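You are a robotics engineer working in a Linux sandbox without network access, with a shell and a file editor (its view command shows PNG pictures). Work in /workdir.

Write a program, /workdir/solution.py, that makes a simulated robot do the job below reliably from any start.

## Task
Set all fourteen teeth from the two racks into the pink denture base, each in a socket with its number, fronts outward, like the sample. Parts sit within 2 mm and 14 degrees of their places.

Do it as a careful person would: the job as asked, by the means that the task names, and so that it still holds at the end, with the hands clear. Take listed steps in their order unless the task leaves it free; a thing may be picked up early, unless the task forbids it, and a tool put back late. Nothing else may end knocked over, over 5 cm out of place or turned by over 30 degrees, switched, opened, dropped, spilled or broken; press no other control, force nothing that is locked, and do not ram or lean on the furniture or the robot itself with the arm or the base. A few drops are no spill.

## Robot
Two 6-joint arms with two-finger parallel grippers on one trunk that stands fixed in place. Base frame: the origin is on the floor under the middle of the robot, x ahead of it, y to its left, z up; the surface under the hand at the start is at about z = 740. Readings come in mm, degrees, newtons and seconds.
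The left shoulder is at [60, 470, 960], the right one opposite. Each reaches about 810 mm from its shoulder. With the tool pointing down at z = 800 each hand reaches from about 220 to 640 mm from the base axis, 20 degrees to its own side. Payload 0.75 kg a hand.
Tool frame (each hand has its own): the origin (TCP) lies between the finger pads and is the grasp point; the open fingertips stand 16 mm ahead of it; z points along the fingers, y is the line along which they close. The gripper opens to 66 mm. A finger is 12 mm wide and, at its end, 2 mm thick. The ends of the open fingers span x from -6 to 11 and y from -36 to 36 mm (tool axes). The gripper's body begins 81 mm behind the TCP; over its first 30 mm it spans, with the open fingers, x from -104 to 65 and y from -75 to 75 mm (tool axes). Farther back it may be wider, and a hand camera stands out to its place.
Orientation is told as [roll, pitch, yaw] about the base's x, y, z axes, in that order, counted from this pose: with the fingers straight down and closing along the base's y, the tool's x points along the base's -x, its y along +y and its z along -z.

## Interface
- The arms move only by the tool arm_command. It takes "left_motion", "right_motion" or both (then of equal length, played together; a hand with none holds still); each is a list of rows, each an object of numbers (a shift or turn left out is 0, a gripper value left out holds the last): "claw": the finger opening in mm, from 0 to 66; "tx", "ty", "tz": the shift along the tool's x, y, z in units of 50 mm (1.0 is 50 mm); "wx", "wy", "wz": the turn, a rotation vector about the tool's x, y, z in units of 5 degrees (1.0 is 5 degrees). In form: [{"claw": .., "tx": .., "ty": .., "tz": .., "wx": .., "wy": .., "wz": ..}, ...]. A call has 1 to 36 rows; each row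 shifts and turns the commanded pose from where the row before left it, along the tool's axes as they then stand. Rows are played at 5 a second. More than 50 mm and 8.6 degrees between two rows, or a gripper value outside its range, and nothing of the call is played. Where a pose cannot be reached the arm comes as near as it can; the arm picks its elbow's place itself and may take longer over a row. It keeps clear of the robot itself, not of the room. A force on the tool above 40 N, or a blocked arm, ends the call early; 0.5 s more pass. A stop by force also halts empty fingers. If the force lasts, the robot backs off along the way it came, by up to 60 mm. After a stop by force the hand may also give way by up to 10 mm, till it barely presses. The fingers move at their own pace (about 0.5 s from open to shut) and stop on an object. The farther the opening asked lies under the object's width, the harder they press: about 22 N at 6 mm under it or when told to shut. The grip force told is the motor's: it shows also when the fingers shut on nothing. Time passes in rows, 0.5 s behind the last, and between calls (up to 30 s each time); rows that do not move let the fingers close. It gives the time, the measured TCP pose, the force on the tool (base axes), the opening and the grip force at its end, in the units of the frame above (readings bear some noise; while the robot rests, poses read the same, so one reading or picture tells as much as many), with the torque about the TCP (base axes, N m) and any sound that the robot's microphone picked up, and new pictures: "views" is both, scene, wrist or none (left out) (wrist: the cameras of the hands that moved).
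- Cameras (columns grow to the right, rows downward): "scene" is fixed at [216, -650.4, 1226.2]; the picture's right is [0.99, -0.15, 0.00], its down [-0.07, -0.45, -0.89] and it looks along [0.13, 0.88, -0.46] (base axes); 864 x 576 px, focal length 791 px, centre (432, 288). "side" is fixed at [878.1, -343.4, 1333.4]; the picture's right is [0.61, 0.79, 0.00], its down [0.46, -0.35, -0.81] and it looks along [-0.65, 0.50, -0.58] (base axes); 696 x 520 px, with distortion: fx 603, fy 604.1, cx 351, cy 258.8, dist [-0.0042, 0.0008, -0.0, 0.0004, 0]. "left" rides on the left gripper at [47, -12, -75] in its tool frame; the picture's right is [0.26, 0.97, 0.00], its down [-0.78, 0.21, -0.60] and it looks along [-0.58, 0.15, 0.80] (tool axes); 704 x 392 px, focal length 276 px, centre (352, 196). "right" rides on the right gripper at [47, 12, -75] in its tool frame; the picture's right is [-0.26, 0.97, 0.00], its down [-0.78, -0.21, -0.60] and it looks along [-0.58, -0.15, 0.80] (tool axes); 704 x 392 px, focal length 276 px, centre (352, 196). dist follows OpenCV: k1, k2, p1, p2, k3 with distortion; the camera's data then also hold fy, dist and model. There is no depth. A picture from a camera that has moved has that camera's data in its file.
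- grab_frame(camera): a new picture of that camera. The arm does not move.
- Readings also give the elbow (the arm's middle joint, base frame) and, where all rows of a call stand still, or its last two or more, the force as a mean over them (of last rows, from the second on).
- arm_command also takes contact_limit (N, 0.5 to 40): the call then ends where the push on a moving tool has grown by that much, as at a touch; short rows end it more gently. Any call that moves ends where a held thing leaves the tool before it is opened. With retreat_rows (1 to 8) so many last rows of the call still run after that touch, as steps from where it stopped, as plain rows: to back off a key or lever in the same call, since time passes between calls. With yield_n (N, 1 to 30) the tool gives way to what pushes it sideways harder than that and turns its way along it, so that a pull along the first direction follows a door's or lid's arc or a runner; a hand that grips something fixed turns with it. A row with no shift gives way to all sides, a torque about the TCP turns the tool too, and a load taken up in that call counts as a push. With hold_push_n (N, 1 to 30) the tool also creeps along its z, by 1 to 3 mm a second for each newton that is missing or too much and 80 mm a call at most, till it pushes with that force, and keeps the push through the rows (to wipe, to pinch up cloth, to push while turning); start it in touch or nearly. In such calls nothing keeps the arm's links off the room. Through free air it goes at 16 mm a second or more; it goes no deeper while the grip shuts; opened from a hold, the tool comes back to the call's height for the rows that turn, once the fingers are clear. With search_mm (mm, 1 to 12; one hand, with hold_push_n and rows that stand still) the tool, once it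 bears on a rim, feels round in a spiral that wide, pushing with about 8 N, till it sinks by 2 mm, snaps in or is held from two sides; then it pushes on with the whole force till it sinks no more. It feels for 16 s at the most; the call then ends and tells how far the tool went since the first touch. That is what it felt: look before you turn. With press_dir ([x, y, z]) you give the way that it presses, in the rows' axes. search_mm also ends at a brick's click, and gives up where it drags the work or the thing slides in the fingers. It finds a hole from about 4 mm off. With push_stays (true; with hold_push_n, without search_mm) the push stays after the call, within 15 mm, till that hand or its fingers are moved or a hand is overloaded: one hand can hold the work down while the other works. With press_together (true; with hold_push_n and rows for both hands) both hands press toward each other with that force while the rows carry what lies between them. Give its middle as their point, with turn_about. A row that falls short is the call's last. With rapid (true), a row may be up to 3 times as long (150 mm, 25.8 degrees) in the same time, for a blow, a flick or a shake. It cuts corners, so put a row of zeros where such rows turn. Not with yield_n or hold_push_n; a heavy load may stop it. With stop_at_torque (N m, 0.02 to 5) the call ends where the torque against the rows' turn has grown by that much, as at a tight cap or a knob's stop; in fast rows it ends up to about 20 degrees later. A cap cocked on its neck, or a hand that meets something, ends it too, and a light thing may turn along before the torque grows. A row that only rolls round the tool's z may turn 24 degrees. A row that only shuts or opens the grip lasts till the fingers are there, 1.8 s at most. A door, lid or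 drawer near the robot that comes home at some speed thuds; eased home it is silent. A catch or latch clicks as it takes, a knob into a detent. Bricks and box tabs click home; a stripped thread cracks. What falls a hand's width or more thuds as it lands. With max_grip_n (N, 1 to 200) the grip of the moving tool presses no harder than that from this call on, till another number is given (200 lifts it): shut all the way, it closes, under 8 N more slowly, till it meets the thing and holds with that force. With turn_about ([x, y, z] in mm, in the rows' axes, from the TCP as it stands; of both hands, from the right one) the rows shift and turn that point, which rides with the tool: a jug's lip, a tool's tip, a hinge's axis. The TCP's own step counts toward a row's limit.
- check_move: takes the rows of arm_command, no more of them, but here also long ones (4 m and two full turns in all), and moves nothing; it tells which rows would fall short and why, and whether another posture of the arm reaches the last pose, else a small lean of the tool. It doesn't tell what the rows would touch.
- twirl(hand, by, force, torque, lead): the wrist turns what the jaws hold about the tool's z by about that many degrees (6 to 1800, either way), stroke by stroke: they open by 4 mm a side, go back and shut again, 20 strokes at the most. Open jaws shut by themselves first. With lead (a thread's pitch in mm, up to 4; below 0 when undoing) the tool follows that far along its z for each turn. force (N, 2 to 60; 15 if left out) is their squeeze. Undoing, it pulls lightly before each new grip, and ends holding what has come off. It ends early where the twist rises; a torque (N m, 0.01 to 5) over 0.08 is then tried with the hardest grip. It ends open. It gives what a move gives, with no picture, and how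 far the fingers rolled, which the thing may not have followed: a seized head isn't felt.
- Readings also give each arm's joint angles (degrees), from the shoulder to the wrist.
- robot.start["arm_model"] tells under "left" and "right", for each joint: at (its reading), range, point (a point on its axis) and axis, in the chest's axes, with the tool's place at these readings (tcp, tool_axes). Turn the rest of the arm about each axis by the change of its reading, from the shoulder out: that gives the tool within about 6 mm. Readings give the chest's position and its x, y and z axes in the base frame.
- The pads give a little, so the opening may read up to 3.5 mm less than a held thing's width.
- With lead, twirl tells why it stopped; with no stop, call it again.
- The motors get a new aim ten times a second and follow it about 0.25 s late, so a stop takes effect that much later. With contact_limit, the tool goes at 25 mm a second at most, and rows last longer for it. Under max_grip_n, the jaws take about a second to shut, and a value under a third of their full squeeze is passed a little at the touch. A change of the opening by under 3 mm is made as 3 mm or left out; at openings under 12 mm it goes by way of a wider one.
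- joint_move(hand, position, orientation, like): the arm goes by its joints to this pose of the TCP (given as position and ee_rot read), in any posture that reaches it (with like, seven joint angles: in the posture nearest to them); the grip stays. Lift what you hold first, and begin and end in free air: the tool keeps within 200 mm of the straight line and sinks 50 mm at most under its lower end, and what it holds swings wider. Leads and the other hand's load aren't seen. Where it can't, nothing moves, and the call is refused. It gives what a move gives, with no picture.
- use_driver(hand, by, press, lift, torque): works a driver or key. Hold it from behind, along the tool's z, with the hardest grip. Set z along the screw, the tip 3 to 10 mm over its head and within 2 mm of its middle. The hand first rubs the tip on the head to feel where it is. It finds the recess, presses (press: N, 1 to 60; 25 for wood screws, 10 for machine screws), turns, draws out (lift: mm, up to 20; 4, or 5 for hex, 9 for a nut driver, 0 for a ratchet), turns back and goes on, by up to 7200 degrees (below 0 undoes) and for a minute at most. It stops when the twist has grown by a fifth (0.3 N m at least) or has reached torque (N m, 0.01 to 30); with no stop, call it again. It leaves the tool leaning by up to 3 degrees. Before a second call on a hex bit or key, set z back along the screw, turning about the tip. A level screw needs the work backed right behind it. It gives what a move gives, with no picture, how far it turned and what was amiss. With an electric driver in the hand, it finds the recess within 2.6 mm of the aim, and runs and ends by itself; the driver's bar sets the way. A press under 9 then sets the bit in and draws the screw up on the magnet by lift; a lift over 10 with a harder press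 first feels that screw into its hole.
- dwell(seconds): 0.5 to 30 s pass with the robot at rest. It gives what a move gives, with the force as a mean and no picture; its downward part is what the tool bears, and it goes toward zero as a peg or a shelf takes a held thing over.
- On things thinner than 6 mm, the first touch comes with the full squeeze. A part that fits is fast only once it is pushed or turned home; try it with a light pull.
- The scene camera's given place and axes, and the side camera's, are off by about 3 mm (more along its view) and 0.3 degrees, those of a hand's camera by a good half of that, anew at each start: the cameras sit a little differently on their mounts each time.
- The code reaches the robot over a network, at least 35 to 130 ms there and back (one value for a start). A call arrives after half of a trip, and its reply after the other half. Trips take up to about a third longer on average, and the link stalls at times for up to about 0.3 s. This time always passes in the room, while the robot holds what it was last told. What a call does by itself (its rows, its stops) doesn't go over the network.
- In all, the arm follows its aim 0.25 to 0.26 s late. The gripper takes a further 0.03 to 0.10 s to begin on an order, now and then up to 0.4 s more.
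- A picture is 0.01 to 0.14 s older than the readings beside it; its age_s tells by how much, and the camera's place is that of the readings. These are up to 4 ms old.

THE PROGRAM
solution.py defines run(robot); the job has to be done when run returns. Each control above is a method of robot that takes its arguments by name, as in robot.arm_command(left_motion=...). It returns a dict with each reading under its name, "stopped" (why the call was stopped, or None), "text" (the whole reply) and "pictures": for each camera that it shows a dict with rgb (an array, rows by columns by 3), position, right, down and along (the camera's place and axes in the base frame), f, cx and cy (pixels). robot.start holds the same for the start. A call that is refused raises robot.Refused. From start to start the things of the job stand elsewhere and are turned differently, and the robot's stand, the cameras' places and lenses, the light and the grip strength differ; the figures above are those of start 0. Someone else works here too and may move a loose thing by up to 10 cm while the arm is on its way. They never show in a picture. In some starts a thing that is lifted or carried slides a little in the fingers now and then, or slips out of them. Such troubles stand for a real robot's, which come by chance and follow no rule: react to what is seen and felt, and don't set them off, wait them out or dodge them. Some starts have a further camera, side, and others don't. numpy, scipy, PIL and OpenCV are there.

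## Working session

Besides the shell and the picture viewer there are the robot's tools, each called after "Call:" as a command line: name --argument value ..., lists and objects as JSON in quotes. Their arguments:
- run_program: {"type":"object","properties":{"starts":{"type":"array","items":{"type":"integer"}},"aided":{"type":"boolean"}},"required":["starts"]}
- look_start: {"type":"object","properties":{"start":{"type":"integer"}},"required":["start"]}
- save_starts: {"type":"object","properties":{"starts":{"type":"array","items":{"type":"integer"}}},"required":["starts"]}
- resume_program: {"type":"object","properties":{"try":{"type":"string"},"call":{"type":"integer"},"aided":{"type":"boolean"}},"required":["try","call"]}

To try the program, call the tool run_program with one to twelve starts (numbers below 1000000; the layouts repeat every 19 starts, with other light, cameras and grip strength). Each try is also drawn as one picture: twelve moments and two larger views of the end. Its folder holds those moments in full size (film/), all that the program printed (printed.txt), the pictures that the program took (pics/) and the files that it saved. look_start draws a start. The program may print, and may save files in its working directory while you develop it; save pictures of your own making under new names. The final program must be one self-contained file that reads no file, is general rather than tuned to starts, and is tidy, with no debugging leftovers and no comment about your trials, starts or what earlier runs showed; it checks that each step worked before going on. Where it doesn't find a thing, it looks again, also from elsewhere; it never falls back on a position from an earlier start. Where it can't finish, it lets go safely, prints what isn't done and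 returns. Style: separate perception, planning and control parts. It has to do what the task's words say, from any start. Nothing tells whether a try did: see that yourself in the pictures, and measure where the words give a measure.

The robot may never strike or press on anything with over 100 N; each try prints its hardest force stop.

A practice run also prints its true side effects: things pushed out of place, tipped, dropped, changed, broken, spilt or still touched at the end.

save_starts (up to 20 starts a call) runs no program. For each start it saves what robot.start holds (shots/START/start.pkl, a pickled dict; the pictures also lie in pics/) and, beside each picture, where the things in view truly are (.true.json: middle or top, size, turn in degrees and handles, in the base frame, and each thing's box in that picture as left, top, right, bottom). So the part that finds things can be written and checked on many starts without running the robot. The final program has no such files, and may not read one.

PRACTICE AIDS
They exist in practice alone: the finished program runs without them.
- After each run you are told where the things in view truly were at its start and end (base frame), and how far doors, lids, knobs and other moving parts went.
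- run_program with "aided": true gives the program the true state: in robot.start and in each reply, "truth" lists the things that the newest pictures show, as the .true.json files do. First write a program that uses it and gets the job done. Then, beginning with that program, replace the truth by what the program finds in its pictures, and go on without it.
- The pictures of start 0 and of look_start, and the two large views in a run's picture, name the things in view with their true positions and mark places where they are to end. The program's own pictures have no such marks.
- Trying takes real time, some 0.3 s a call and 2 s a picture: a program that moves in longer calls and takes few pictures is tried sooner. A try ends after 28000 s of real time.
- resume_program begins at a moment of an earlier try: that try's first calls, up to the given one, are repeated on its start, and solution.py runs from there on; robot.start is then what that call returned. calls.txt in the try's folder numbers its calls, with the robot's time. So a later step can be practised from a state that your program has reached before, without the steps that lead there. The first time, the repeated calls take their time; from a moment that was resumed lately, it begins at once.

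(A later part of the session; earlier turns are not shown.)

```bash
cd /workdir; sed -n '356,420p;448,460p;494,505p' runs/018_start26/out.txt | cut -c1-170
```

```text
#580 t1386 free 0.00
#582 t1389 sight 0.91 0.26 [-0.4 -0.1 0.0 0.0 0.0 -0.4]
#593 t1403   sink 12.1 12.1 F-0.7
#594 t1404   sink 8.2 6.1 F3.1
#595 t1405   sink 4.2 3.1 F2.9
#596 t1406   sink 3.6 0.1 F2.3
#597 t1407   sink -0.2 -2.9 F2.3
#597 t1407 sunk [0.7 0.9 6.1] -> [-0.3 -0.6 -6.2] room 5.9 5.9 7.0 aim [0.0 0.0 0.0]
#597 t1407 letting go [-0.3 -0.6 -6.2]
#600 t1409 released depth 4.8 -> 4.6 by 9.0 w 16.0 of 16.0
#604 t1419 sight 0.86 0.42 [0.4 -0.3 0.0 -0.0 -0.0 0.8]
#605 t1421 sight 0.91 0.36 [-0.3 -0.0 0.0 -0.0 0.0 -0.7]
#605 t1421 seats 2 4 right 2 [('5 left', '0.57')]
#605 t1421 inspected 
#605 t1421 ----- molar [404.5 142.4 747.8] for 7 left left lean 8 skew 0  w 9.0
#607 t1425 confirm u 0.13 [0.1 0.8 -0.0 0.0 0.0 0.5]
#609 t1428 settled [-0.3 0.1 -0.2]
#610 t1428 confirm u 0.11 [0.0 -0.1 -0.0 0.0 0.0 -0.3]
#611 t1430 gripped 7.4 7.8 7.8
#612 t1431 in hand u 0.07 [-0.5 0.3 0.7 0.4 0.3 0.1] tip [-0.7 0.2 0.4] w 7.4 tilt 1 
#613 t1436 in hand u 0.07 [0.1 -0.0 0.1 0.0 -1.0 -0.1] tip [-0.2 -0.0 0.1] w 7.4 tilt 7 
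#613 t1436 sight 0.90 0.36 [0.5 -0.3 0.0 0.0 -0.0 0.3]
#613 t1436 free 0.00
#615 t1439 sight 0.84 0.32 [-0.5 0.4 0.0 0.0 0.0 0.0]
#619 t1445   sink 12.3 12.3 F-1.0
#620 t1446   sink 6.6 6.3 F3.3
#621 t1447   sink 2.8 3.3 F3.4
#622 t1448   sink 1.5 0.5 F4.0
#623 t1449   sink -0.1 -1.0 F3.4
#623 t1449 sunk [1.2 -1.4 6.3] -> [-0.4 0.9 -6.1] room 10.4 10.4 7.4 aim [0.0 0.0 0.0]
#623 t1449 letting go [-0.4 0.9 -6.1]
#626 t1451 released depth 5.8 -> 5.6 by 9.0 w 16.4 of 16.4
#628 t1454 sight 0.89 0.27 [-0.8 0.2 0.0 0.0 -0.0 -0.0]
#629 t1457 sight 0.88 0.31 [0.9 -0.2 0.0 0.0 -0.0 0.1]
#629 t1457 seats 2 7 left 2 []
#629 t1457 inspected 
#629 t1457 ----- molar [481.8 76.4 747.8] for 6 left left lean 8 skew 0  w 9.8
#631 t1462 confirm u 0.20 [-0.4 0.9 0.0 0.0 0.0 0.4]
#644 t1478 settled [0.0 0.2 0.5]
#645 t1478 confirm u 0.25 [-0.2 -0.1 -0.0 0.0 0.0 0.7]
#646 t1479 gripped 8.6 8.6 8.6
#647 t1481 slid? u 0.17 0.17 [-0.2 0.0 0.6 0.4 4.0 1.4]
#647 t1481 in hand u 0.17 [-0.1 -0.0 0.3 0.4 2.9 1.4] tip [0.4 0.1 0.1] w 8.6 tilt 3 
#648 t1485 in hand u 0.06 [0.3 0.3 0.2 0.6 -2.4 -0.9] tip [-0.4 0.1 0.4] w 8.6 tilt 9 
#648 t1485 sight 0.92 0.32 [0.0 0.4 0.0 -0.0 0.0 -0.0]
#648 t1485 free 0.00
#650 t1489 sight 0.88 0.28 [-0.1 0.0 0.0 0.0 -0.0 -0.3]
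#659 t1500   sink 9.5 9.5 F-1.7
#660 t1501   sink 4.0 3.5 F3.5
#661 t1502   sink 2.2 0.5 F4.6
#662 t1503   sink 0.4 -1.7 F1.3
#662 t1503 sunk [0.4 -0.7 3.5] -> [-0.3 -0.1 -5.6] room 7.6 7.6 8.6 aim [0.0 0.0 0.0]
#662 t1503 letting go [-0.3 -0.1 -5.6]
#665 t1506 released depth 4.5 -> 4.6 by 9.0 w 17.6 of 17.6
#667 t1509 sight 0.85 0.33 [0.3 -0.4 0.0 -0.0 0.0 0.2]
#668 t1512 sight 0.91 0.34 [-0.8 -0.3 0.0 0.0 -0.0 -1.2]
#668 t1512 seats 2 6 left -0.5 []
#669 t1516 sight 0.89 0.24 [-0.1 0.2 0.0 -0.0 0.0 1.5]
#669 t1516 seats 3 6 left 0.5 []
#670 t1518 sight 0.88 0.27 [0.9 1.0 0.0 0.0 -0.0 -0.1]
#670 t1518 seats 4 6 left 1.5 []
#670 t1518 inspected 
#670 t1518 ----- molar [269.7 26.8 747.8] for 6 right left lean 8 skew 0  w 9.8
#674 t1528 confirm u 0.12 [0.1 0.2 -0.0 0.0 0.0 -0.2]
#678 t1533 settled [-0.5 -0.3 -0.3]
#718 t1629 examined molar [304.9 144.0 745.1] yaw 23 tilt 84 4 u 0.23 lead 1.08 dz -6.3 
#719 t1649 examined molar [304.9 143.8 745.1] yaw 22 tilt 84 5 u 0.24 lead 1.07 dz -5.7 
#720 t1669 examined molar [304.6 143.9 744.5] yaw 23 tilt 86 6 u 0.24 lead 1.07 dz -6.0 
#732 t1721 nothing at [441.2 -139.4 750.2]
#732 t1721 ----- molar [304.6 143.9 744.5] for 7 right left lean 86 skew 16  w 9.6
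#736 t1731 confirm u 0.26 [-0.5 0.7 -0.0 0.0 0.0 -2.0]
#738 t1734   sink 5.0 5.0 F-1.2
#739 t1735   sink 0.6 0.0 F10.6
#739 t1735 settled [0.3 -0.1 0.1]
#740 t1735 confirm u 0.12 [-0.0 0.1 -0.0 0.0 0.0 0.1]
#741 t1736 pinched 7.9 7.4 19.1
#741 t1736 gripped 7.9 8.4 8.4
#741 t1736 TROUBLE the fingers did not close properly on the molar
#873 t2313   sink 4.8 4.8 F-1.7
#874 t2314   sink 0.9 0.0 F10.4
#874 t2314 settled [1.1 -0.7 0.4]
#875 t2314 confirm u 0.10 [-0.4 0.1 -0.0 0.0 0.0 0.0]
#876 t2316 pinched 7.7 7.4 18.1
#876 t2316 gripped 7.7 8.4 8.4
#876 t2316 TROUBLE the fingers did not close properly on the molar
Recovering: the fingers did not close properly on the molar.
#880 t2323 search [305.1 138.8 740.7] ['lateral incisor', 'molar']
#887 t2344 examined molar [304.9 144.5 744.7] yaw 17 tilt 83 3 u 0.21 lead 1.18 dz -5.9 
#888 t2361 examined molar [304.9 144.2 744.9] yaw -68 tilt 85 4 u 0.22 lead 1.01 dz -5.9 
#889 t2383 examined molar [304.9 144.1 745.0] yaw 19 tilt 83 5 u 0.22 lead 1.04 dz -5.5 
```

```bash
cd /workdir; show(){ awk -v a=$2 -v b=$3 '{n=substr($1,2)+0; if ($1 ~ /^#/ && n>=a && n<=b) print}' runs/$1/out.txt | grep -v ' sight ' | cut -c1-170; }; show 018_start26 119 125; echo ...; show 018_start26 157 186; echo ...; show 018_start26 376 472; echo ...; show 018_start26 985 998
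```

```text
#119 t389   sink 0.2 -0.3 F4.6
#119 t389 sunk [0.9 -0.6 3.5] -> [-0.0 0.2 -5.8] room 8.6 8.6 8.6 aim [0.0 0.0 0.0]
#119 t389 letting go [-0.0 0.2 -5.8]
#122 t392 released depth 5.6 -> 5.6 by 9.0 w 17.6 of 17.6
#125 t398 seats 2 7 right 2 []
#125 t398 inspected 
#125 t398 ----- premolar [463.5 -124.4 747.8] for 5 left right lean 15 skew 0  w 5.9
...
#157 t450 seats 2 5 left 2 []
#157 t450 inspected 
#157 t450 ----- lateral incisor [347.6 -115.3 748.1] for 2 left right lean 15 skew 0  w 5.4
#161 t461 confirm u 0.05 [-0.6 0.5 -0.0 0.0 0.0 -0.2]
#165 t467 settled [0.3 0.1 -0.5]
#166 t467 confirm u 0.11 [-0.1 -0.3 0.0 0.0 0.0 0.3]
#167 t468 gripped 3.8 4.2 4.2
#168 t469 slid? u 0.13 0.12 [-0.9 0.1 0.0 0.6 4.6 -2.4]
#168 t469 in hand u 0.13 [0.1 -0.0 0.0 0.2 -1.1 -2.2] tip [-0.1 -0.4 0.2] w 3.8 tilt 2 
#169 t473 in hand u 0.05 [-0.2 0.0 0.2 -0.4 0.8 -0.2] tip [-0.1 0.1 0.0] w 3.8 tilt 6 
#169 t473 free 0.00
#173 t480   sink 11.8 11.8 F-1.2
#174 t481   sink 8.7 5.8 F2.3
#175 t482   sink 3.7 2.8 F0.8
#176 t483   sink 1.9 -0.2 F1.8
#177 t484   sink 1.0 -2.0 F2.5
#178 t485   sink -0.5 -3.2 F3.4
#178 t485 sunk [0.8 1.3 5.8] -> [-0.3 -0.3 -6.5] room 10.2 10.2 3.8 aim [0.0 0.0 0.0]
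#178 t485 letting go [-0.3 -0.3 -6.5]
#181 t487 released depth 6.1 -> 5.8 by 9.0 w 12.8 of 12.8
#186 t499 seats 2 2 left 2 []
#186 t499 inspected 
#186 t499 ----- canine [457.9 354.0 748.8] for 3 left left lean 8 skew 0 rolling w 6.9
...
#376 STOP stopped in row 3 (left hand): the held thing left the tool; the commanded pose is now the measured one []
#376 t844 TROUBLE the left arm stopped: stopped in row 3 (left hand): the held thing left the tool; the commanded pose is now the measured one
#382 t857 seats 2 1 left -7 [('7 right', '0.30'), ('5 left', '0.63'), ('2 left', '0.00')]
#383 t861 seats 3 1 left -7 [('7 right', '0.46'), ('2 left', '0.00')]
#384 t863 seats 4 1 left -6 [('7 right', '0.46'), ('2 left', '0.00')]
#385 t866 seats 5 1 left -6 [('7 right', '0.46'), ('2 left', '0.00')]
#385 t866 STRAY central incisor [376.8 33.5 806.9] yaw -2 tilt 2 u 0.19 lead 1.27 
#385 t866 inspected 
#385 t866 search [377.7 57.9 804.5] ['lateral incisor']
#392 t918 examined lateral incisor [378.2 204.8 741.5] yaw -95 tilt 83 3 u 0.19 lead 1.09 dz -8.0 
#393 t931 examined lateral incisor [378.2 204.7 741.5] yaw -95 tilt 82 4 u 0.19 lead 1.17 dz -8.3 
#394 t947 examined lateral incisor [378.2 204.9 741.6] yaw -95 tilt 83 5 u 0.17 lead 1.20 dz -8.5 
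#395 t966 examined lateral incisor [378.1 205.0 741.6] yaw -97 tilt 83 6 u 0.17 lead 1.22 dz -8.5 
#395 t966 ----- lateral incisor [378.1 205.0 741.6] for 2 left left lean 83 skew 0 rolling w 5.9
#397 t997 confirm u 0.10 [0.2 0.5 -0.0 0.0 0.0 0.3]
#402 t1004   sink 5.8 5.8 F-0.3
#403 t1005   sink 0.6 0.0 F6.0
#403 t1005 settled [-1.0 0.4 0.1]
#404 t1005 confirm u 0.16 [-0.4 0.6 0.0 0.0 0.0 0.3]
#405 t1007 pinched 5.0 3.7 8.2
#405 t1007 gripped 5.0 4.6 4.7
#406 t1008 in hand u 0.10 [-0.6 0.1 -0.0 3.8 5.7 0.3] tip [-0.5 0.4 -1.3] w 5.0 tilt 89 
#406 t1008 put down [319.0 182.0 741.4] yaw 30 tilt 83
#408 t1015   sink 3.5 3.5 F-1.7
#409 t1016   sink 0.7 0.0 F9.8
#410 t1017 down [325.6 185.0 740.5] tilt 82.8
#415 t1029 examined lateral incisor [325.2 185.3 742.1] yaw 25 tilt 84 3 u 0.17 lead 1.47 dz -7.6 
#415 t1029 ----- lateral incisor [325.2 185.3 742.1] for 2 left left lean 42 skew 5 rolling w 5.9
#419 t1051 confirm u 0.23 [-1.4 0.8 -0.0 0.0 0.0 -1.0]
#425 t1059   sink 4.4 4.4 F-0.9
#426 t1060   sink 1.9 0.0 F9.6
#426 t1060 settled [1.0 -0.3 1.4]
#427 t1060 confirm u 0.18 [-0.5 0.0 -0.0 0.0 0.0 2.5]
#428 t1062 pinched 4.0 3.7 0.0
#428 t1062 gripped 4.0 3.8 4.7
#428 t1062 TROUBLE the fingers did not close properly on the lateral incisor
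#432 t1068 search [323.9 185.3 745.4] ['lateral incisor']
#439 t1089 nothing at [447.1 193.0 750.2]
#443 t1100 examined premolar [398.9 182.9 752.7] yaw 43 tilt 83 3 u 0.99 lead 1.04 dz 3.5 
#446 t1112 nothing at [514.5 177.6 750.2]
#451 t1126 STRAY molar [400.3 71.2 808.8] yaw 100 tilt 95 u 0.50 lead 1.01 
#470 t1202 nothing at [441.5 -116.6 750.2]
#472 t1208 nothing at [683.9 -227.1 750.2]
#472 t1208 ----- lateral incisor [494.9 116.0 748.2] for 2 right left lean 8 skew 0 rolling w 5.9
...
#985 t2735 nothing at [504.7 -396.2 750.2]
#985 t2735 nothing at [687.1 -389.7 750.2]
#985 t2735 nothing at [697.9 -376.4 750.2]
#985 t2735 ----- molar [305.0 144.3 744.9] for 7 right left lean 73 skew 19  w 10.3
#989 t2746 confirm u 0.27 [-0.0 1.1 0.0 0.0 0.0 -0.4]
#991 t2749   sink 6.3 6.3 F-1.1
#992 t2750   sink 1.2 0.3 F9.9
#992 t2750 settled [-0.1 -1.0 0.7]
#993 t2750 confirm u 0.21 [-0.2 0.2 -0.0 0.0 0.0 1.0]
#994 STOP stopped in row 2 (left hand): the held thing left the tool; the commanded pose is now the measured one []
#994 t2751 TROUBLE the left arm stopped: stopped in row 2 (left hand): the held thing left the tool; the commanded pose is now the measured one
#998 t2758 search [305.0 142.7 742.2] ['lateral incisor', 'molar']
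```

```bash
cd /workdir; for s in 22 24 25 26 27 28; do echo == $s; grep -h released runs/018_start$s/out.txt | awk '{printf "%s>%s(%s) ", $5,$7,$9} END {print ""}'; grep -E 'TROUBLE|UNSEAT|STRAY|search' runs/018_start$s/out.txt | cut -c1-140 | head -8; done; sed -n 270,352p src/k_plan.py
```

```text
== 22
5.9>5.8(9.0) 7.1>6.8(9.0) 5.1>4.9(9.0) 6.2>6.3(9.0) 3.7>6.7(9.0) 5.5>5.4(9.0) 4.8>5.0(9.0) 2.7>2.8(9.0) 3.6>2.5(9.0) 4.0>2.2(9.0) 1.2>0.7(9.0) 1.8>0.0(9.0) 3.7>3.5(9.0) 3.1>3.2(9.0) 
#50 t138 TROUBLE the views of the base do not agree
== 24
5.5>3.2(9.0) 3.2>3.2(9.0) 5.0>4.9(9.0) 5.0>4.9(9.0) 2.9>2.2(9.0) 6.1>5.9(9.0) 4.8>5.4(9.0) 3.5>3.3(9.0) 6.7>6.1(9.0) 2.9>2.6(9.0) 5.4>5.0(9.0) 5.6>5.1(9.0) 5.7>4.9(9.0) 7.2>6.8(9.0) 
#350 t784 TROUBLE the fingers could not be brought round the premolar
== 25
4.1>4.1(9.0) 5.8>5.9(9.0) 6.4>4.0(9.0) 6.8>6.6(9.0) 6.8>6.9(9.0) 2.6>2.8(9.0) 0.3>-0.2(9.0) 5.3>5.2(9.0) 3.4>3.5(9.0) 5.0>4.9(9.0) 7.3>7.1(9.0) 4.3>4.4(9.0) 6.0>5.7(9.0) 4.1>5.3(9.0) 
== 26
5.6>5.6(9.0) 4.3>4.2(9.0) 6.1>5.8(9.0) 3.2>3.2(9.0) 5.3>5.2(9.0) 2.4>-3.8(9.0) 3.1>3.0(9.0) 3.9>4.4(9.0) 6.3>6.3(9.0) 4.8>4.6(9.0) 5.8>5.6(9.0) 4.5>4.6(9.0) 5.2>5.0(9.0) 
#376 t844 TROUBLE the left arm stopped: stopped in row 3 (left hand): the held thing left the tool; the commanded pose is now the measured o
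#385 t866 STRAY central incisor [376.8 33.5 806.9] yaw -2 tilt 2 u 0.19 lead 1.27 
#385 t866 search [377.7 57.9 804.5] ['lateral incisor']
#428 t1062 TROUBLE the fingers did not close properly on the lateral incisor
#432 t1068 search [323.9 185.3 745.4] ['lateral incisor']
#451 t1126 STRAY molar [400.3 71.2 808.8] yaw 100 tilt 95 u 0.50 lead 1.01 
#699 t1565 search None ['lateral incisor', 'molar']
#741 t1736 TROUBLE the fingers did not close properly on the molar
== 27
6.5>6.8(9.0) 5.5>5.9(6.0) 2.8>2.6(9.0) 5.1>3.5(9.0) 3.6>2.2(9.0) 5.6>3.9(9.0) 1.4>-1.6(9.0) 7.0>6.7(9.0) 6.1>6.3(9.0) 3.1>3.2(9.0) 4.9>4.8(9.0) 5.9>5.8(9.0) 2.5>1.2(9.0) 4.5>4.8(9.0) 
== 28
6.4>7.0(9.0) 5.4>5.4(9.0) 3.9>3.7(9.0) 2.3>2.7(9.0) 4.0>4.8(9.0) 4.3>4.6(9.0) 2.5>2.3(9.0) 4.5>4.2(9.0) 3.3>2.7(9.0) 5.5>5.0(9.0) 4.5>4.4(9.0) 4.9>5.0(9.0) 2.0>1.7(9.0) 4.8>4.9(9.0) 
#311 t727 TROUBLE the fingers could not be brought round the lateral incisor
    @property
    def cost(self):
        return (np.abs(self.lean - 8) / 12 + self.skew / 5 + 3.0 * self.blind + 2.0 * self.rolling
                + 4.0 * (self.blind & self.rolling))


def centred(shape, tools):
    """Holds with some tool poses shifted so that the tooth is midway between the fingers."""
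    beside, across, ahead = np.moveaxis(carry(inverse(tools), shape.surface[::3]) - FINGERTIP, -1, 0)
    between = (ahead < 0) & (np.abs(beside) < 5.3 - 0.28 * ahead)
    low, high = across.min(-1, initial=99, where=between), across.max(-1, initial=-99, where=between)
    return Hold(shape, tools @ pose(position=np.outer(low + high, (0, 0.5, 0))), high - low)


def standing_holds(shape):
    return centred(shape, np.array([
        standing(0, 0, GRIP_HEIGHTS[shape.kind][60 < yaw % 180 < 120], yaw) @ turn('y', 180 - lean) @ shift(*-GRIP_POINT)
        for yaw in range(0, 360, 15) for lean in LEANS]))


STANDING_HOLDS = {kind: standing_holds(shape) for kind, shape in SHAPES.items()}


def tips_down(tooth, place, yaw, cants, lift):
    """Tool poses, in a lying tooth's frame, with the fingertips at a place and just over what the tooth lies on."""
    floor = max(carry(tooth.frame, tooth.shape.surface)[:, 2].min(), TABLE_Z)
    return inverse(tooth.frame) @ standing(*place[:2], floor + 0.3 + lift, yaw) @ np.array([
        shift(0, 0, 6 * abs(np.sin(np.radians(cant)))) @ turn('x', cant) @ turn('y', 180 - slope)
        @ shift(np.clip(-slope / 4, -4.9, 4.9), 0, 0) @ turn('z', spin) @ shift(*-FINGERTIP)
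        for cant in cants for slope in (-42, -35, -25, -12, 0, 12, 22, 30, 36, 42) for spin in (0, 180)])


def pinches(tooth, height, yaw=0, cants=(0,), lift=0.0):
    """Holds on a lying tooth at some height along it."""
    place = carry(tooth.frame, (0, 0, height))
    return centred(tooth.shape, tips_down(tooth, place, heading(-tooth.frame[:3, 2]) + yaw, cants, lift))


def rakes(tooth, way):
    """Ways to put the shut fingers behind a lying tooth, to pull it some way."""
    frame = standing(*carry(tooth.frame, (0, 0, 9)), heading(way))
    ahead, beside, _ = carry(inverse(frame) @ tooth.frame, tooth.shape.surface).T
    tools = tips_down(tooth, carry(frame, (ahead[np.abs(beside) < 5].min() - 2.5, 0, 0)), heading(way) - 90, (0, -12, -24), 1.5)
    return Hold(tooth.shape, tools, np.zeros(len(tools)))


def holds_of(tooth):
    """The ways to take a tooth.  A lying one is pinched across its thickest part; fingers that would miss that part
    if they stayed a little high are no way."""
    if not tooth.lies:
        return STANDING_HOLDS[tooth.shape.kind]
    on_its_side = tooth.shape.period == 360 and abs(tooth.frame[2, 0]) > 0.6
    holds, high = (pinches(tooth, 10.3 if on_its_side else 12.5, 0, (0, -12, 12, -22, 22), lift) for lift in (0, 1.5))
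    missed = np.ptp(carry(inverse(holds.tool), tooth.shape.surface[::3])[..., 1], axis=-1) - high.width
    return holds[missed <= missed.min() + 0.35]


def makeshift_holds(tooth):
    """Ways to get a lying tooth out of a corner: by its root, or from end to end."""
    holds, high = (pinches(tooth, 3, lift=lift) + pinches(tooth, 8, 90, lift=lift) for lift in (0, 1.2))
    return holds[high.width > np.maximum(holds.width - 1, 2.5)]


def tipped(tooth, tilt, clearance):
    """A pose over the origin of a lying tooth that is tipped further the way it lies, to some tilt."""
    frame = turn('y', tilt - tilt_of(tooth.frame)) @ turn('z', -heading(tooth.frame[:3, 2])) @ shift(*-tooth.middle) @ tooth.frame
    return shift(0, 0, clearance - carry(frame, tooth.shape.surface)[:, 2].min()) @ frame


def gripped(shape, tool, opening):
    """The hold that the fingers have shut on; their opening shows if a back tooth is a quarter turn further round."""
    turns = np.array((0, 90) if shape.period == 180 else (0,))
    holds = centred(shape, turn('z', turns) @ tool)
    return holds[np.argmin(np.abs(opening + PAD_GIVE - holds.width) + 0.4 * (turns > 0))]


def room_to_sink(hold, mouth, filled, plays=(3, RELEASE + 1.5)):
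    """How deep a root can enter a socket's mouth before the fingers touch, if they have some more and more play:
    by default, that of holding the tooth and that of letting go."""
    outlines = (carry(mouth @ hold.tool, finger_points(hold.width - PAD_GIVE + play)) for play in (0, *plays))
    return np.minimum.accumulate([(points[..., 2] - ARCH.heights(points, filled)).min(-1) for points in outlines])[1:]
```

```bash
cd /workdir; cat dev/p2.py; sed -n 370,380p runs/018_start26/calls.txt; ls runs/017_start21 runs/016_start3; grep -h pinched runs/01[4-8]*/out.txt | awk '{print $4,$5,$6}' | tr '\n' ';'
```

```text
import re,sys,collections,numpy as np
T=collections.defaultdict(list)
for run in sys.argv[1:]:
    txt=open(f'runs/{run}/out.txt').read()
    for part in txt.split(' ----- ')[1:]:
        head=part.split('\n')[0];kind=head.split(' [')[0];z=float(head.split(']')[0].split()[-1]);lean=float(re.search(r'lean (-?\d+)',head)[1])
        if z<746.5 or z>752 or 'gripped' not in part or 'pinched' in part: continue
        g=re.search(r'gripped ([\d.]+) ([\d.]+)',part);ws=[float(x) for x in re.findall(r'\] w ([\d.]+) tilt',part)]+[float(x) for x in re.findall(r'room [-\d.]+ [-\d.]+ ([\d.]+)',part)]
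        ch=[np.array(x.split(),float) for x in re.findall(r'in hand u [\d.]+ \[([^\]]*)\]',part)]
        if not ch: continue
        body=part.split('letting go')[0].split('put down')[0]
        lost='left the tool' in body or 'left the fingers' in body
        sunk=len(re.findall(' sunk ',part));seat='letting go' in part
        gone=seat and ('search' in part or 'UNSEATED' in part or 'STRAY' in part)
        T[kind,'rolling' in head].append((float(g[1])-float(g[2]),ws[0]-min(ws),np.linalg.norm(ch[0][3:5]),np.linalg.norm(ch[1][3:5]) if len(ch)>1 else 0,lost,sunk>0,sunk>1,gone))
        if (lost or gone): print(run,head[:110],'lost' if lost else 'gone',ws)
for k,v in sorted(T.items()):
    v=np.array(v,float);print(k,len(v),'dw %.2f'%v[:,0].mean(),'shrink>0.15: %d'%(v[:,1]>.15).sum(),'tilt1 %.1f/%.1f tilt2 %.1f/%.1f'%(np.median(v[:,2]),np.percentile(v[:,2],90),np.median(v[:,3]),np.percentile(v[:,3],90)),'lost %d tried %d multi %d gone %d'%tuple(v[:,4:].sum(0)))
370 836.6 s arm_command
371 837.8 s arm_command
372 838.8 s arm_command
373 839.8 s arm_command
374 840.8 s arm_command
375 841.8 s arm_command
376 843.6 s arm_command
377 844.6 s arm_command
378 846.6 s arm_command
379 850.0 s arm_command
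380 850.8 s joint_move
runs/016_start3:
calls.txt
film.png
keep.pkl
out.txt
printed.txt
solution.py

runs/017_start21:
calls.txt
film.png
keep.pkl
out.txt
printed.txt
solution.py
7.0 6.0 22.4;7.7 6.0 6.2;4.8 3.4 5.7;4.8 3.2 4.4;7.5 6.0 7.0;7.5 6.0 4.6;8.5 7.7 3.7;7.5 6.8 20.5;5.2 3.7 10.2;5.5 4.8 4.9;5.9 4.9 7.4;6.3 4.9 8.2;5.9 4.9 4.5;5.5 4.9 30.0;6.3 4.9 9.8;8.8 7.6 19.3;7.5 6.0 8.0;7.0 6.0 23.8;5.9 4.7 6.7;8.0 6.9 5.5;9.0 7.9 14.2;5.9 4.4 6.0;5.6 4.4 5.2;6.3 4.8 8.6;6.3 4.7 4.9;5.6 3.9 8.8;5.9 4.9 6.4;6.3 4.9 6.1;7.6 6.8 21.2;8.2 7.6 5.4;8.4 7.6 4.5;8.9 7.6 14.3;5.4 3.7 7.4;5.2 3.7 6.2;6.3 4.9 7.0;5.0 3.7 8.2;4.0 3.7 0.0;7.9 7.4 19.1;7.7 7.4 18.1;9.4 7.6 5.6;9.4 7.6 6.5;
```

```bash
cd /workdir; sed -n 225,270p src/k_plan.py; cat src/b_parts.py; sed -n 1,117p src/bb_teeth.py | cut -c1-200
```

```text
GRIP_HEIGHTS = {'central incisor': (10.2, 13.6), 'lateral incisor': (10.2, 13.4), 'canine': (10.5, 12.5),
                'premolar': (11.9, 12.3), 'molar': (11.9, 12.3)}
LEANS = (-42, -34, -26, -18, -9, 0, 8, 15, 22, 28, 34, 39, 44)
RAKE_LENGTH = 14.0  # how far a cornered tooth is pulled
MOST_LEAN = 55      # beyond this the camera is too low to see the sockets


@dataclass(eq=False)
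class Hold:
    """A way to hold a tooth, or a stack of such ways."""
    shape: Shape
    tool: np.ndarray        # the tool's pose in the tooth's frame
    width: np.ndarray

    def __getitem__(self, index):
        return Hold(self.shape, self.tool[index], np.asarray(self.width)[index])

    def __add__(self, other):
        return Hold(self.shape, np.concatenate([self.tool, other.tool]), np.r_[self.width, other.width])

    @property
    def approach(self):
        """The opening with which the fingers come down round the tooth; those that only rake it stay shut."""
        return np.maximum(self.width + 8, 13.0) * (self.width > 0)

    @property
    def lean(self):
        """Of the tool from the tooth's axis; positive where the camera looks at the tooth's side."""
        return np.degrees(np.arctan2(-self.tool[..., 2, 0], -self.tool[..., 2, 2]))

    @property
    def skew(self):
        """By how much the fingers close aslant of the tooth's faces."""
        return np.abs((heading(self.tool[..., :2, 1]) + 45) % 90 - 45)

    @property
    def blind(self):
        """Whether the camera looks along the tooth, so that the crown hides the root."""
        return np.abs(self.lean + 25) < 21

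    @property
    def rolling(self):
        """Whether the fingers are on the slopes of a front tooth."""
        return (self.shape.period == 360) & (np.abs(self.tool[..., 1, 1]) > 0.5)

    @property
# ======================================================================================
# Shapes of the parts
# ======================================================================================

TABLE_Z = 740.0
RIM_Z = TABLE_Z + 64.5      # the level of the sockets' rims
BASE_RADIUS = 50.0
PALATE_DEPTH = 9.5          # below the rims; the plate round the gum is lower still
RACK_Z = TABLE_Z + 13
SOCKET_DEPTH = 7.4
ROOT_LENGTH = 8.0
CROWN = np.array([0.0, 0.0, 12.0])      # the middle of a crown, from the tip of its root

# One side of the arch, sockets 1 to 7, in the base's frame (origin level with the rims,
# front toward -y): x, y, yaw, depth, width at the front and at the back, kind of tooth.
SOCKET_TABLE = (
    (4.36, -23.98, 11.8, 5.66, 6.45, 3.73, 'central incisor'),
    (11.60, -21.02, 33.0, 4.99, 5.01, 2.95, 'lateral incisor'),
    (17.04, -16.00, 51.1, 6.22, 5.55, 3.45, 'canine'),
    (21.05, -9.55, 63.5, 6.83, 4.31, 4.31, 'premolar'),
    (23.89, -2.76, 70.9, 6.83, 4.31, 4.31, 'premolar'),
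    (26.12, 5.82, 79.5, 8.05, 7.10, 7.10, 'molar'),
    (27.36, 16.11, 85.6, 8.05, 7.10, 7.10, 'molar'),
)
GUM_WIDTH = 13.5
GUM_END = (27.5, 23.0)

# One finger, in the tool's frame with y counted from its gripping edge: three corners of the
# tip, then the same three edges further back.
FINGER = np.array([[9.21, 0.0, 15.71], [9.21, 1.54, 15.71], [-0.68, 0.0, 15.71],
                   [14.62, 2.31, -10.0], [14.62, 11.98, -10.0], [-9.48, 2.31, -10.0]])
FINGERTIP = np.array([4.3, 0.0, 15.7])      # the middle between the two tips
GRIP_POINT = FINGERTIP - (0, 0, 1.5)
WIDE_OPEN = 66.0
EMPTY = 0.7         # fingers that shut to within this of what was asked hold nothing
PINCH = 2.2         # asked to shut this much under a tooth's width, the fingers hold it gently
PAD_GIVE = 1.2      # by how much the opening reads less than a held tooth's width


def finger_corners(opening, side):
    return (FINGER + [0, opening / 2, 0]) * [1, side, 1]


def outline_fingers():
    """Points all over the outside of the shut fingers, and the side that each is on."""
    heights = np.array([15.7, 13, 10, 6, 0, -10, -20, -33, -46, -62])
    sections = [np.interp(-heights, (-15.7, 10, 20, 46, 62), limits) for limits in
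                ((-0.7, -9.5, -14, -24, -24), (9.2, 14.6, 18, 26, 26), (0, 2.3, 3, 5, 5), (1.5, 12, 18, 32, 36))]
    rows = np.array([(x, side * y, z, 0, side, 0) for z, low, high, inner, outer in zip(heights, *sections)
                     for x in np.linspace(low, high, 7) for y in (inner, outer) for side in (1, -1)])
    return rows[:, :3], rows[:, 3:]


FINGER_POINTS, FINGER_SIDES = outline_fingers()
# Points on the undersides of the rest of the gripper: its rail, its camera, and the box at its back.
BODY_POINTS = np.array([(x, y, -68) for x in (-30, -10, 10, 30) for y in np.linspace(-76, 76, 9)]
                       + [(x, y, z) for x, z in ((42, -70), (54, -63), (65, -73), (-55, -110), (-80, -108), (-104, -103))
                          for y in (-23, 0, 23)], float)


def finger_points(opening):
    return FINGER_POINTS + np.asarray(opening)[..., None, None] / 2 * FINGER_SIDES


@dataclass(eq=False)
class Socket:
    name: str
    kind: str
    frame: np.ndarray       # in the base's frame, like the tooth's but level with the rim
    rim: np.ndarray         # four corners, anticlockwise, in the base's frame

    @property
    def seat(self):
        """The pose of a seated tooth in the base's frame."""
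        return self.frame @ shift(0, 0, -SOCKET_DEPTH)

    def holds(self, frame):
        """Whether a tooth that is seen in some pose in the base's frame is seated here."""
        return length(carry(frame, CROWN) - carry(self.seat, CROWN) - 0.5 * UP) < 2.2 and tilt_of(frame) < 25


def make_sockets():
    """The sockets in their order along the arch."""
    sockets = []
    for side, label in ((-1, 'left'), (1, 'right')):
        for number, (x, y, yaw, depth, front, back, kind) in list(enumerate(SOCKET_TABLE, 1))[::side]:
            frame = standing(side * x, y, 0, side * yaw)
            rim = np.array([[-front, -depth, 0], [front, -depth, 0], [back, depth, 0], [-back, depth, 0]]) / 2
            sockets.append(Socket(f'{number} {label}', kind, frame, carry(frame, rim)))
    return sockets


SOCKETS = make_sockets()
GUM_LINE = np.array([(-GUM_END[0], GUM_END[1], 0), *(socket.frame[:3, 3] for socket in SOCKETS), (*GUM_END, 0)])


# Each crown is a blend of lumps with hollows cut out of it.  Both are rounded boxes: the middle's
# y and z, half width, half depth, height below and above the middle, squareness of the level and
# of the upright section, and how y leans with z.
CROWNS = {
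    'central incisor': (
        [(-0.05, 11.94, 3.14, 2.84, 5.87, 3.37, 2.93, 3.29, 0.07),
         (-1.09, 13.44, 3.45, 1.09, 4.14, 3.3, 3.3, 2.75, -0.07)],
        [(3.33, 15.35, 5.09, 3.35, 6.56, 4.26, 2.99, 2.57, -0.13)]),
    'lateral incisor': (
        [(0.2, 11.84, 2.39, 3.04, 5.19, 3.31, 2.91, 3.54, 0.13),
         (-1.18, 13.48, 2.57, 1, 3.61, 2.79, 3.51, 2.91, 0.02)],
        [(4.58, 14.22, 4.85, 4.38, 5.72, 4.59, 2.95, 2.3, -0.14)]),
    'canine': (
        [(-0.32, 10.45, 3.03, 3.34, 4.24, 5.68, 2.31, 2.22, -0.11),
         (-0.87, 11.8, 3.07, 2.37, 4.54, 5.86, 2.34, 2.35, -0.08)],
        [(3.03, 16.64, 4.11, 2.2, 5.58, 3.59, 2.74, 2.5, -0.11)]),
    'premolar': (
        [(0, 11.17, 2.96, 4.1, 4.31, 4.53, 2.63, 2.69, 0)],
        [(0, 18.81, 100, 3.69, 5, 5, 1, 1, 0)]),
    'molar': (
        [(0, 11.34, 4.49, 4.89, 4.54, 4.38, 2.97, 3.18, 0)],
        [(0, 18.77, 100, 5.44, 5, 5, 1, 1, 0),
         (0, 19.5, 6.63, 100, 5, 5, 1, 1, 0)]),
}
ROOT_PLAY = (1.12, 0.22)        # how far the root lies inside its socket's rim, at its tip and top


def rounded_box(x, y, z, numbers):
    """About how far the points of a grid are from the surface of a lump."""
    middle_y, middle_z, wide, deep, below, above, level, upright, lean = numbers
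    y, z = y - middle_y - lean * (z - middle_z), z - middle_z
    size = (np.abs(x / wide) ** level + np.abs(y / deep) ** level) ** (upright / level)
    size = (size + np.abs(z / np.where(z < 0, below, above)) ** upright) ** (1 / upright)
    return (size - 1) / (length(np.stack(np.gradient(size, Shape.STEP), -1)) + 1e-3)


class Shape:
    """A kind of tooth.  Its frame is at the root's tip, with z up and the front toward -y."""

    STEP = 0.25
    CORNER = np.array([-6.5, -7.0, -1.5])
    COUNTS = np.array([53, 57, 87])

    def __init__(self, kind, lumps, hollows, cut=0.0):
        """cut is how much of the root is left out."""
        self.kind = kind
        self.period = 180 if 'molar' in kind else 360       # the turn after which it looks the same
        x, y, z = np.ix_(*[low + self.STEP * np.arange(count) for low, count in zip(self.CORNER, self.COUNTS)])
        crown = -0.35 * np.logaddexp.reduce([-rounded_box(x, y, z, lump) / 0.35 for lump in lumps])
        for hollow in hollows:
            crown = 0.1 * np.logaddexp(crown / 0.1, -rounded_box(x, y, z, hollow) / 0.1)
        depth, front, back = next(row[3:6] for row in SOCKET_TABLE if row[6] == kind)
        slant = (back - front) / depth / 2
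        sides = np.maximum((np.abs(x) - (front + back) / 4 - slant * y) / np.hypot(1, slant), np.abs(y) - depth / 2)
        walls = np.maximum(sides + np.interp(z, (0, ROOT_LENGTH), ROOT_PLAY), z - ROOT_LENGTH)
        self.distances = np.maximum(np.minimum(crown, walls), cut - z).astype(np.float32)
        normals = unit(np.stack(np.gradient(self.distances), -1))
        shelter = ndimage.gaussian_filter(np.clip(0.5 - self.distances / self.STEP, 0, 1), 1.0 / self.STEP)
        self.table = np.concatenate([self.distances[..., None], normals, shelter[..., None]], -1).reshape(-1, 5)

    @cached_property
    def surface(self):
        """Points all over the tooth."""
        cells = np.argwhere(np.abs(self.distances[::2, ::2, ::2]) < self.STEP) * 2
        values = self.table[np.ravel_multi_index(cells.T, self.COUNTS)]
        return self.CORNER + cells * self.STEP - values[:, :1] * values[:, 1:4]

    @cached_property
    def height(self):
        return self.surface[:, 2].max()

    def cells(self, points):
        return np.clip((points - self.CORNER) / self.STEP, 0, self.COUNTS - 1.001)

    def lookup(self, points):
        """For each point: its distance from the surface, the normal, and how sheltered it is."""
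        cells = self.cells(points)
        whole = cells.astype(int)
        strides = np.array([self.COUNTS[1] * self.COUNTS[2], self.COUNTS[2], 1])
        values = self.table[(np.indices((2, 2, 2)).T @ strides)[..., None] + whole @ strides]
        for share in (cells - whole).T[::-1, :, None].astype(np.float32):
            values = values[0] + share * (values[1] - values[0])
        return values

    def trace(self, origins, directions):
        """Follow rays: which come near the tooth, and how far it is to their first and deepest points."""
        with np.errstate(divide='ignore'):
            ends = (np.array([self.CORNER + 1, self.CORNER + self.COUNTS * self.STEP - 1])[:, None] - origins) / directions
        near, far = ends.min(0).max(1), ends.max(0).min(1)
        rays = np.flatnonzero(far > near)
        origins, directions, near, far = origins[rays], directions[rays], near[rays], far[rays]

        def distances(along):
            cells = (self.cells(origins + along[..., None] * directions) + 0.5).astype(int)
            return self.distances[cells[..., 0], cells[..., 1], cells[..., 2]]

        along, first = near, near
        least = np.full(len(rays), 9.0)
        deepest = near
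        for _ in range(22):
            distance = distances(along)
            first = np.where((distance < least) & (least > 0.0), along, first)
            deepest, least = np.where(distance < least, along, deepest), np.minimum(distance, least)
            along = np.minimum(along + np.maximum(0.85 * distance, 0.5), far)
        keep = least < 0.8
        rays, origins, directions, first, deepest = (item[keep] for item in (rays, origins, directions, first, deepest))
        for step in (0.4, 0.2):
            trials = deepest + np.array([[-step], [0], [step]])
            values = self.lookup((origins + trials[..., None] * directions).reshape(-1, 3))[:, 0].reshape(3, -1)
            deepest = trials[values.argmin(0), np.arange(len(rays))]
        return rays, first, deepest


SHAPES = {kind: Shape(kind, *crown) for kind, crown in CROWNS.items()}
SEATED_SHAPES = {kind: Shape(kind, *crown, cut=SOCKET_DEPTH) for kind, crown in CROWNS.items()}
```

```bash
cd /workdir; grep -l max_grip dev/*.py runs/*/solution.py; grep -n max_grip dev/*.py | cut -c1-220 | head; ls *.md notes* 2>/dev/null; python3 dev/p2.py $(cd runs; ls -d 01[3-8]_start* | grep -v '190\|380')
```

```text
dev/t2.py
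runs/010_start0/solution.py
runs/010_start14/solution.py
dev/t2.py:34:        arm.grip(0,max_grip_n=force,look=True);note('grip',force,arm.opening,arm.reply[arm.hand+'_grasp_force'],'moved',step_of(inverse(t0)@arm.tool));kv('grip',arm,kind=m.shape.kind,held=held)
014_start10 central incisor [524.7 154.2 748.4] for 1 left left lean 8 skew 0 rolling w 5.5 gone [4.8, 4.8, 4.8]
014_start11 premolar [436.1 -28.1 747.7] for 4 left left lean 22 skew 0  w 8.2 gone [6.9, 6.9, 6.9]
014_start11 premolar [374.2 84.0 747.2] for 4 right left lean 22 skew 0  w 8.2 gone [6.9, 6.9, 6.9]
014_start3 premolar [623.7 68.1 747.8] for 4 right left lean 39 skew 0  w 8.2 gone [6.8, 6.8, 6.8]
014_start3 central incisor [418.0 129.6 748.3] for 1 right left lean 8 skew 0 rolling w 5.5 gone [4.5, 4.5, 4.5]
014_start9 molar [434.8 42.8 747.7] for 6 left left lean 34 skew 0  w 9.8 gone [8.0, 8.0, 8.0]
015_start12 premolar [608.4 -34.6 747.8] for 5 right right lean 39 skew 30  w 8.1 gone [6.4, 6.4, 6.4]
015_start12 lateral incisor [607.6 -156.8 748.2] for 2 left right lean 34 skew 0 rolling w 5.9 gone [4.5, 4.5, 4.5, 4.5]
016_start12 molar [380.6 193.7 747.8] for 6 left left lean 15 skew 0  w 9.0 gone [7.4, 7.4, 7.0]
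016_start12 premolar [607.5 -34.5 747.8] for 5 left right lean 39 skew 30  w 8.1 gone [6.4, 6.4, 6.4]
017_start21 premolar [485.8 40.2 747.8] for 5 left left lean 28 skew 15  w 8.3 gone [6.7, 6.7, 7.0]
017_start23 canine [417.4 88.6 748.8] for 3 left right lean 28 skew 0 rolling w 6.9 gone [5.2, 5.2, 5.2]
017_start23 canine [444.8 326.9 748.8] for 3 right left lean 44 skew 0 rolling w 6.9 lost [5.2, 5.2]
018_start26 central incisor [474.1 339.2 748.9] for 1 left left lean 8 skew 0 rolling w 5.5 lost [4.3, 4.3, 4.0]
018_start26 molar [269.7 26.8 747.8] for 6 right left lean 8 skew 0  w 9.8 gone [8.6, 8.6, 8.6]
('canine', False) 26 dw -0.27 shrink>0.15: 1 tilt1 1.1/2.6 tilt2 0.0/1.4 lost 0 tried 8 multi 0 gone 0
('canine', True) 46 dw -0.25 shrink>0.15: 12 tilt1 1.6/4.4 tilt2 0.9/2.2 lost 1 tried 43 multi 5 gone 1
('central incisor', False) 32 dw -0.39 shrink>0.15: 7 tilt1 2.0/4.6 tilt2 1.3/3.6 lost 0 tried 25 multi 1 gone 0
('central incisor', True) 31 dw 0.42 shrink>0.15: 2 tilt1 2.1/3.8 tilt2 0.9/1.8 lost 1 tried 25 multi 2 gone 2
('lateral incisor', False) 33 dw -0.35 shrink>0.15: 3 tilt1 0.9/2.1 tilt2 0.5/1.5 lost 0 tried 24 multi 0 gone 0
('lateral incisor', True) 31 dw -0.00 shrink>0.15: 1 tilt1 1.0/2.3 tilt2 0.3/1.4 lost 0 tried 24 multi 1 gone 1
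('molar', False) 101 dw -0.15 shrink>0.15: 8 tilt1 1.4/3.4 tilt2 0.9/2.5 lost 0 tried 96 multi 5 gone 3
('premolar', False) 112 dw -0.15 shrink>0.15: 17 tilt1 1.2/3.5 tilt2 0.8/2.1 lost 0 tried 107 multi 13 gone 6
```

```bash
cd /workdir; cat dev/t2.py | cut -c1-240; grep -h -E ' grip ' runs/010_start0/out.txt runs/010_start14/out.txt | cut -c1-150 | head -50
```

```text
def keep(tag,**kw):
    _K.append(dict(tag=tag,n=_R.n,**kw));_pk.dump(_K,open('keep.pkl','wb'))
_K=[]
def kv(tag,arm,**kw):
    v=arm.view();keep(tag,hand=arm.hand,joints=v.joints,opening=v.opening,cal=(arm.calibration.values,arm.calibration.nominal_mount),**kw);return v
def examine(arm,place,ground):
    views=[]
    for j in viewpoints(arm,np.r_[place[:2],SPOT_Z],ground):
        arm.travel(j,floor=TRAVEL_Z if not views else CLUTTER_Z+18,opening=40,look=True);views.append(kv('examine',arm,place=place))
        if len(views)>=3:
            M=recognise_standing(Patches(views,standing_hull(place),.75),place,list(SHAPES));m=M[0];alt=([x for x in M if not x.resembles(m,35)]+M[-1:])[0]
            if alt.cost>1.25*m.cost or len(views)>5: break
    note('examined',m.shape.kind,m.frame[:3,3],'%.1f'%yaw_of(m.frame),len(views),'margin %.2f'%(alt.cost/m.cost),'off',m.offsets.ravel());return m
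def look_again(view,m,spread=(2,2,.01,0,0,2)):
    P=Patches([view],standing_hull(m.frame[:3,3]),.75);m=P.refine(m.shape,m.frame,spread,slack=.01);P.separate(P.outline([m]));return P.refine(m.shape,m.frame,spread,slack=.01)
def run(robot):
    arms=[Arm(robot,h) for h in('left','right')]
    for a in arms: a.jump(np.array([np.copysign(10,-a.chain.shoulder[1]),0,108,0,72,0],float))
    base,(marks,votes,chances),views=look_round(arms);note('base',base[:3,3],yaw_of(base));ground=Ground(base);keep('base',base=base)
    T=[t for t in robot.start['truth'] if 'size' in t and max(t['size'])<25 and t['tilt']<5];T.sort(key=lambda t:(t['size'][2],-t['centre'][1]));filled=[];last=None
    for k,t in enumerate(T):
        place=marks[gap(marks,t['centre']).argmin()];arm=min(arms,key=lambda a:gap(a.chain.shoulder,place));note('-----',t['name'],t['centre'],t['yaw'])
        if last not in(None,arm): park(last)
        last=arm;m=examine(arm,place,ground)
        O=sorted([x for s in SOCKETS if s.kind==m.shape.kind and s not in filled for x in transfers(arms,m,s,filled,ground)],key=lambda x:x.cost+(x.hold.sideways!=(k%2==1))*4)
        if not O: note('no transfer');continue
        x=O[0];h=x.hold;room=room_to_sink(h,x.socket,x.flip,filled);note('plan',x.arm.hand,x.socket.name,'side',h.sideways,'lean',h.lean,'w %.1f'%h.width,'cost %.1f'%x.cost,'room',room)
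        if x.arm is not arm: park(arm);arm=last=x.arm
        arm.travel(arm.calibration.solve(shift(0,0,45)@m.frame@h.tool),floor=CLUTTER_Z+18,opening=h.approach)
        arm.glide(shift(0,0,11)@m.frame@h.tool,12,look=True);m2=look_again(kv('pre',arm,kind=m.shape.kind,frame=m.frame),m);note('pre',step_of(inverse(m.frame)@m2.frame),'%.0f'%m2.cost)
        goal=m2.frame@h.tool;arm.glide(goal,5);note('glide err',step_of(inverse(goal)@arm.tool));ok=arm.settle(FINGERTIP,carry(goal,FINGERTIP),.5,.7,6);note('settle',ok,carry(inverse(goal)@arm.tool,FINGERTIP)-FINGERTIP)
        m3=look_again(kv('at',arm,kind=m.shape.kind,frame=m2.frame),m2);note('at',step_of(inverse(m2.frame)@m3.frame),'%.0f'%m3.cost)
        held=inverse(arm.tool)@m3.frame;t0=arm.tool;force=(200,8)[k//2%2]
        arm.grip(0,max_grip_n=force,look=True);note('grip',force,arm.opening,arm.reply[arm.hand+'_grasp_force'],'moved',step_of(inverse(t0)@arm.tool));kv('grip',arm,kind=m.shape.kind,held=held)
        held[1,3]=inverse(h.tool)[1,3]
        arm.glide(shift(0,0,30)@arm.tool,10,look=True);kv('lift',arm,kind=m.shape.kind,held=held);note('lift',arm.opening)
        def put(b,z): return b@x.socket.frame@turn('z',x.flip)@shift(0,0,z)@inverse(held)
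        arm.glide(shift(0,0,45)@arm.tool,20)
        over=put(base,28);ray=unit(carry(over,held[:3,3])-(over@arm.calibration.mount)[:3,3]);over=shift(*np.r_[(base[:3,3]-ray*36/-ray[2]-carry(over,held[:3,3]))[:2],0])@over
        if strain(arm,over)==np.inf: over=put(base,28)
        arm.travel(arm.calibration.solve(over),floor=TRAVEL_Z,look=True);v=kv('over',arm,kind=m.shape.kind,held=held,filled=[s.name for s in filled]);note('over',arm.opening)
        b,n=fit_base(v,base,(1.5,1.5,1,.1,.1,.3),filled=filled,others=[(m.shape,inverse(base)@arm.tool@held)]);note('base',n,step_of(inverse(base)@b))
        arm.glide(put(b,13),10,look=True);v=kv('hover',arm,kind=m.shape.kind,held=held,filled=[s.name for s in filled])
        b2,n=fit_base(v,b,(.7,.7,.3,.05,.05,.1),(2,1.5),filled=filled,others=[(m.shape,inverse(b)@arm.tool@held)]);note('base',n,step_of(inverse(base)@b2))
        tip=held[:3,3];S=b2@x.socket.frame
        def rel(): return carry(inverse(S)@arm.tool,tip)
        for attempt in range(3):
            arm.glide(put(b2,2.5),4);J=arm.chain.jacobian(arm.joints,tip)[1];n0=_R.n
            ok=arm.settle(tip,S[:3,3]+J/J[2]*3-J/J[2]*.5*[1,1,0],.4,1.0,8);note('settled',ok,_R.n-n0,rel());kv('low',arm,kind=m.shape.kind,held=held,S=S)
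            arm.nudge(np.array([0,-(rel()[2]+4)/J[2],0,0,0,0]),learn=False,look=True);note('down',rel(),arm.opening,arm.reply[arm.hand+'_force']);kv('down',arm,kind=m.shape.kind,held=held,S=S)
            if rel()[2]<-1.5: break
        if rel()[2]>-room+1:
            arm.glide(put(b2,-room-1),3,look=True);note('deeper',rel(),arm.opening);kv('deeper',arm,kind=m.shape.kind,held=held,S=S)
        arm.grip(arm.opening+4.5,look=True);kv('open',arm,kind=m.shape.kind,held=held,S=S);note('open',rel(),arm.opening)
        arm.glide(shift(0,0,28)@arm.tool,8);filled.append(x.socket)
        arm.glide(shift(*-20*unit(arm.tool[:3,0]*[1,1,0]))@arm.tool,20,opening=40,look=True);kv('after',arm,socket=x.socket.name,filled=[s.name for s in filled],base=b2)
    for a in arms: park(a)
#46 t106 grip 200 8.6 22.0 moved [-0.20 -0.11 -0.10 -0.00 -0.10 0.00]
#70 t151 grip 200 7.7 22.3 moved [-0.09 0.50 -0.60 -0.00 0.00 -0.00]
#99 t201 grip 8 9.4 5.3 moved [-0.09 -0.11 -0.10 -0.00 -0.00 -0.00]
#130 t253 grip 8 9.1 13.1 moved [-0.26 -0.06 -0.13 0.08 -0.10 -0.09]
#176 t322 grip 200 7.0 22.4 moved [-0.09 0.35 -0.10 -0.10 -0.10 0.00]
#204 t369 grip 200 4.6 21.6 moved [0.42 -0.05 -0.20 -0.00 -0.10 -0.00]
#232 t414 grip 8 7.2 16.4 moved [-0.31 0.11 -0.54 0.01 -0.20 -0.10]
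#281 t489 grip 8 4.3 9.3 moved [-0.77 -0.16 -1.41 -0.04 0.10 -0.10]
#331 t562 grip 200 4.6 21.5 moved [-0.52 0.42 -0.30 -0.15 -0.22 -0.19]
#352 t598 grip 200 7.2 22.4 moved [0.26 -0.11 -0.06 0.07 0.11 0.29]
#381 t648 grip 8 4.6 9.6 moved [0.40 0.05 -0.39 0.00 0.00 0.10]
#404 t692 grip 8 6.0 11.9 moved [0.00 0.00 0.00 0.00 0.00 0.00]
#425 t734 grip 200 5.3 22.5 moved [0.30 -0.41 -0.90 0.00 0.10 -0.00]
#451 t777 grip 200 5.3 21.6 moved [-0.12 0.06 -0.04 -0.00 0.00 -0.00]
#52 t128 grip 200 8.4 32.6 moved [-0.08 -0.12 -0.10 -0.00 -0.00 -0.00]
#76 t171 grip 200 7.2 33.1 moved [-0.05 -0.30 -0.41 -0.00 0.00 -0.00]
#108 t223 grip 8 9.2 8.2 moved [-0.77 -0.48 0.07 0.22 -0.22 0.11]
#138 t274 grip 8 8.0 7.5 moved [0.25 -0.13 -0.09 -0.00 0.11 0.10]
#170 t330 grip 200 4.0 33.0 moved [-0.34 0.14 -0.36 -0.00 0.00 -0.00]
#198 t375 grip 200 4.4 31.9 moved [-0.01 -0.20 0.01 0.06 -0.02 -0.09]
#239 t436 grip 8 4.0 29.0 moved [-0.76 -0.24 -0.16 0.08 -0.21 0.02]
#277 t498 grip 8 4.4 30.9 moved [-0.36 -0.10 0.15 -0.05 -0.10 -0.09]
#303 t542 grip 200 6.8 33.1 moved [-0.10 0.10 -0.10 -0.00 0.00 -0.00]
#329 t587 grip 200 4.4 33.2 moved [0.22 -0.47 -0.05 0.12 -0.01 -0.10]
#368 t665 grip 8 5.6 21.4 moved [0.20 -0.07 -0.05 -0.02 0.10 -0.10]
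#396 t716 grip 200 4.8 32.8 moved [-0.10 0.09 -0.27 -0.01 -0.10 0.00]
```

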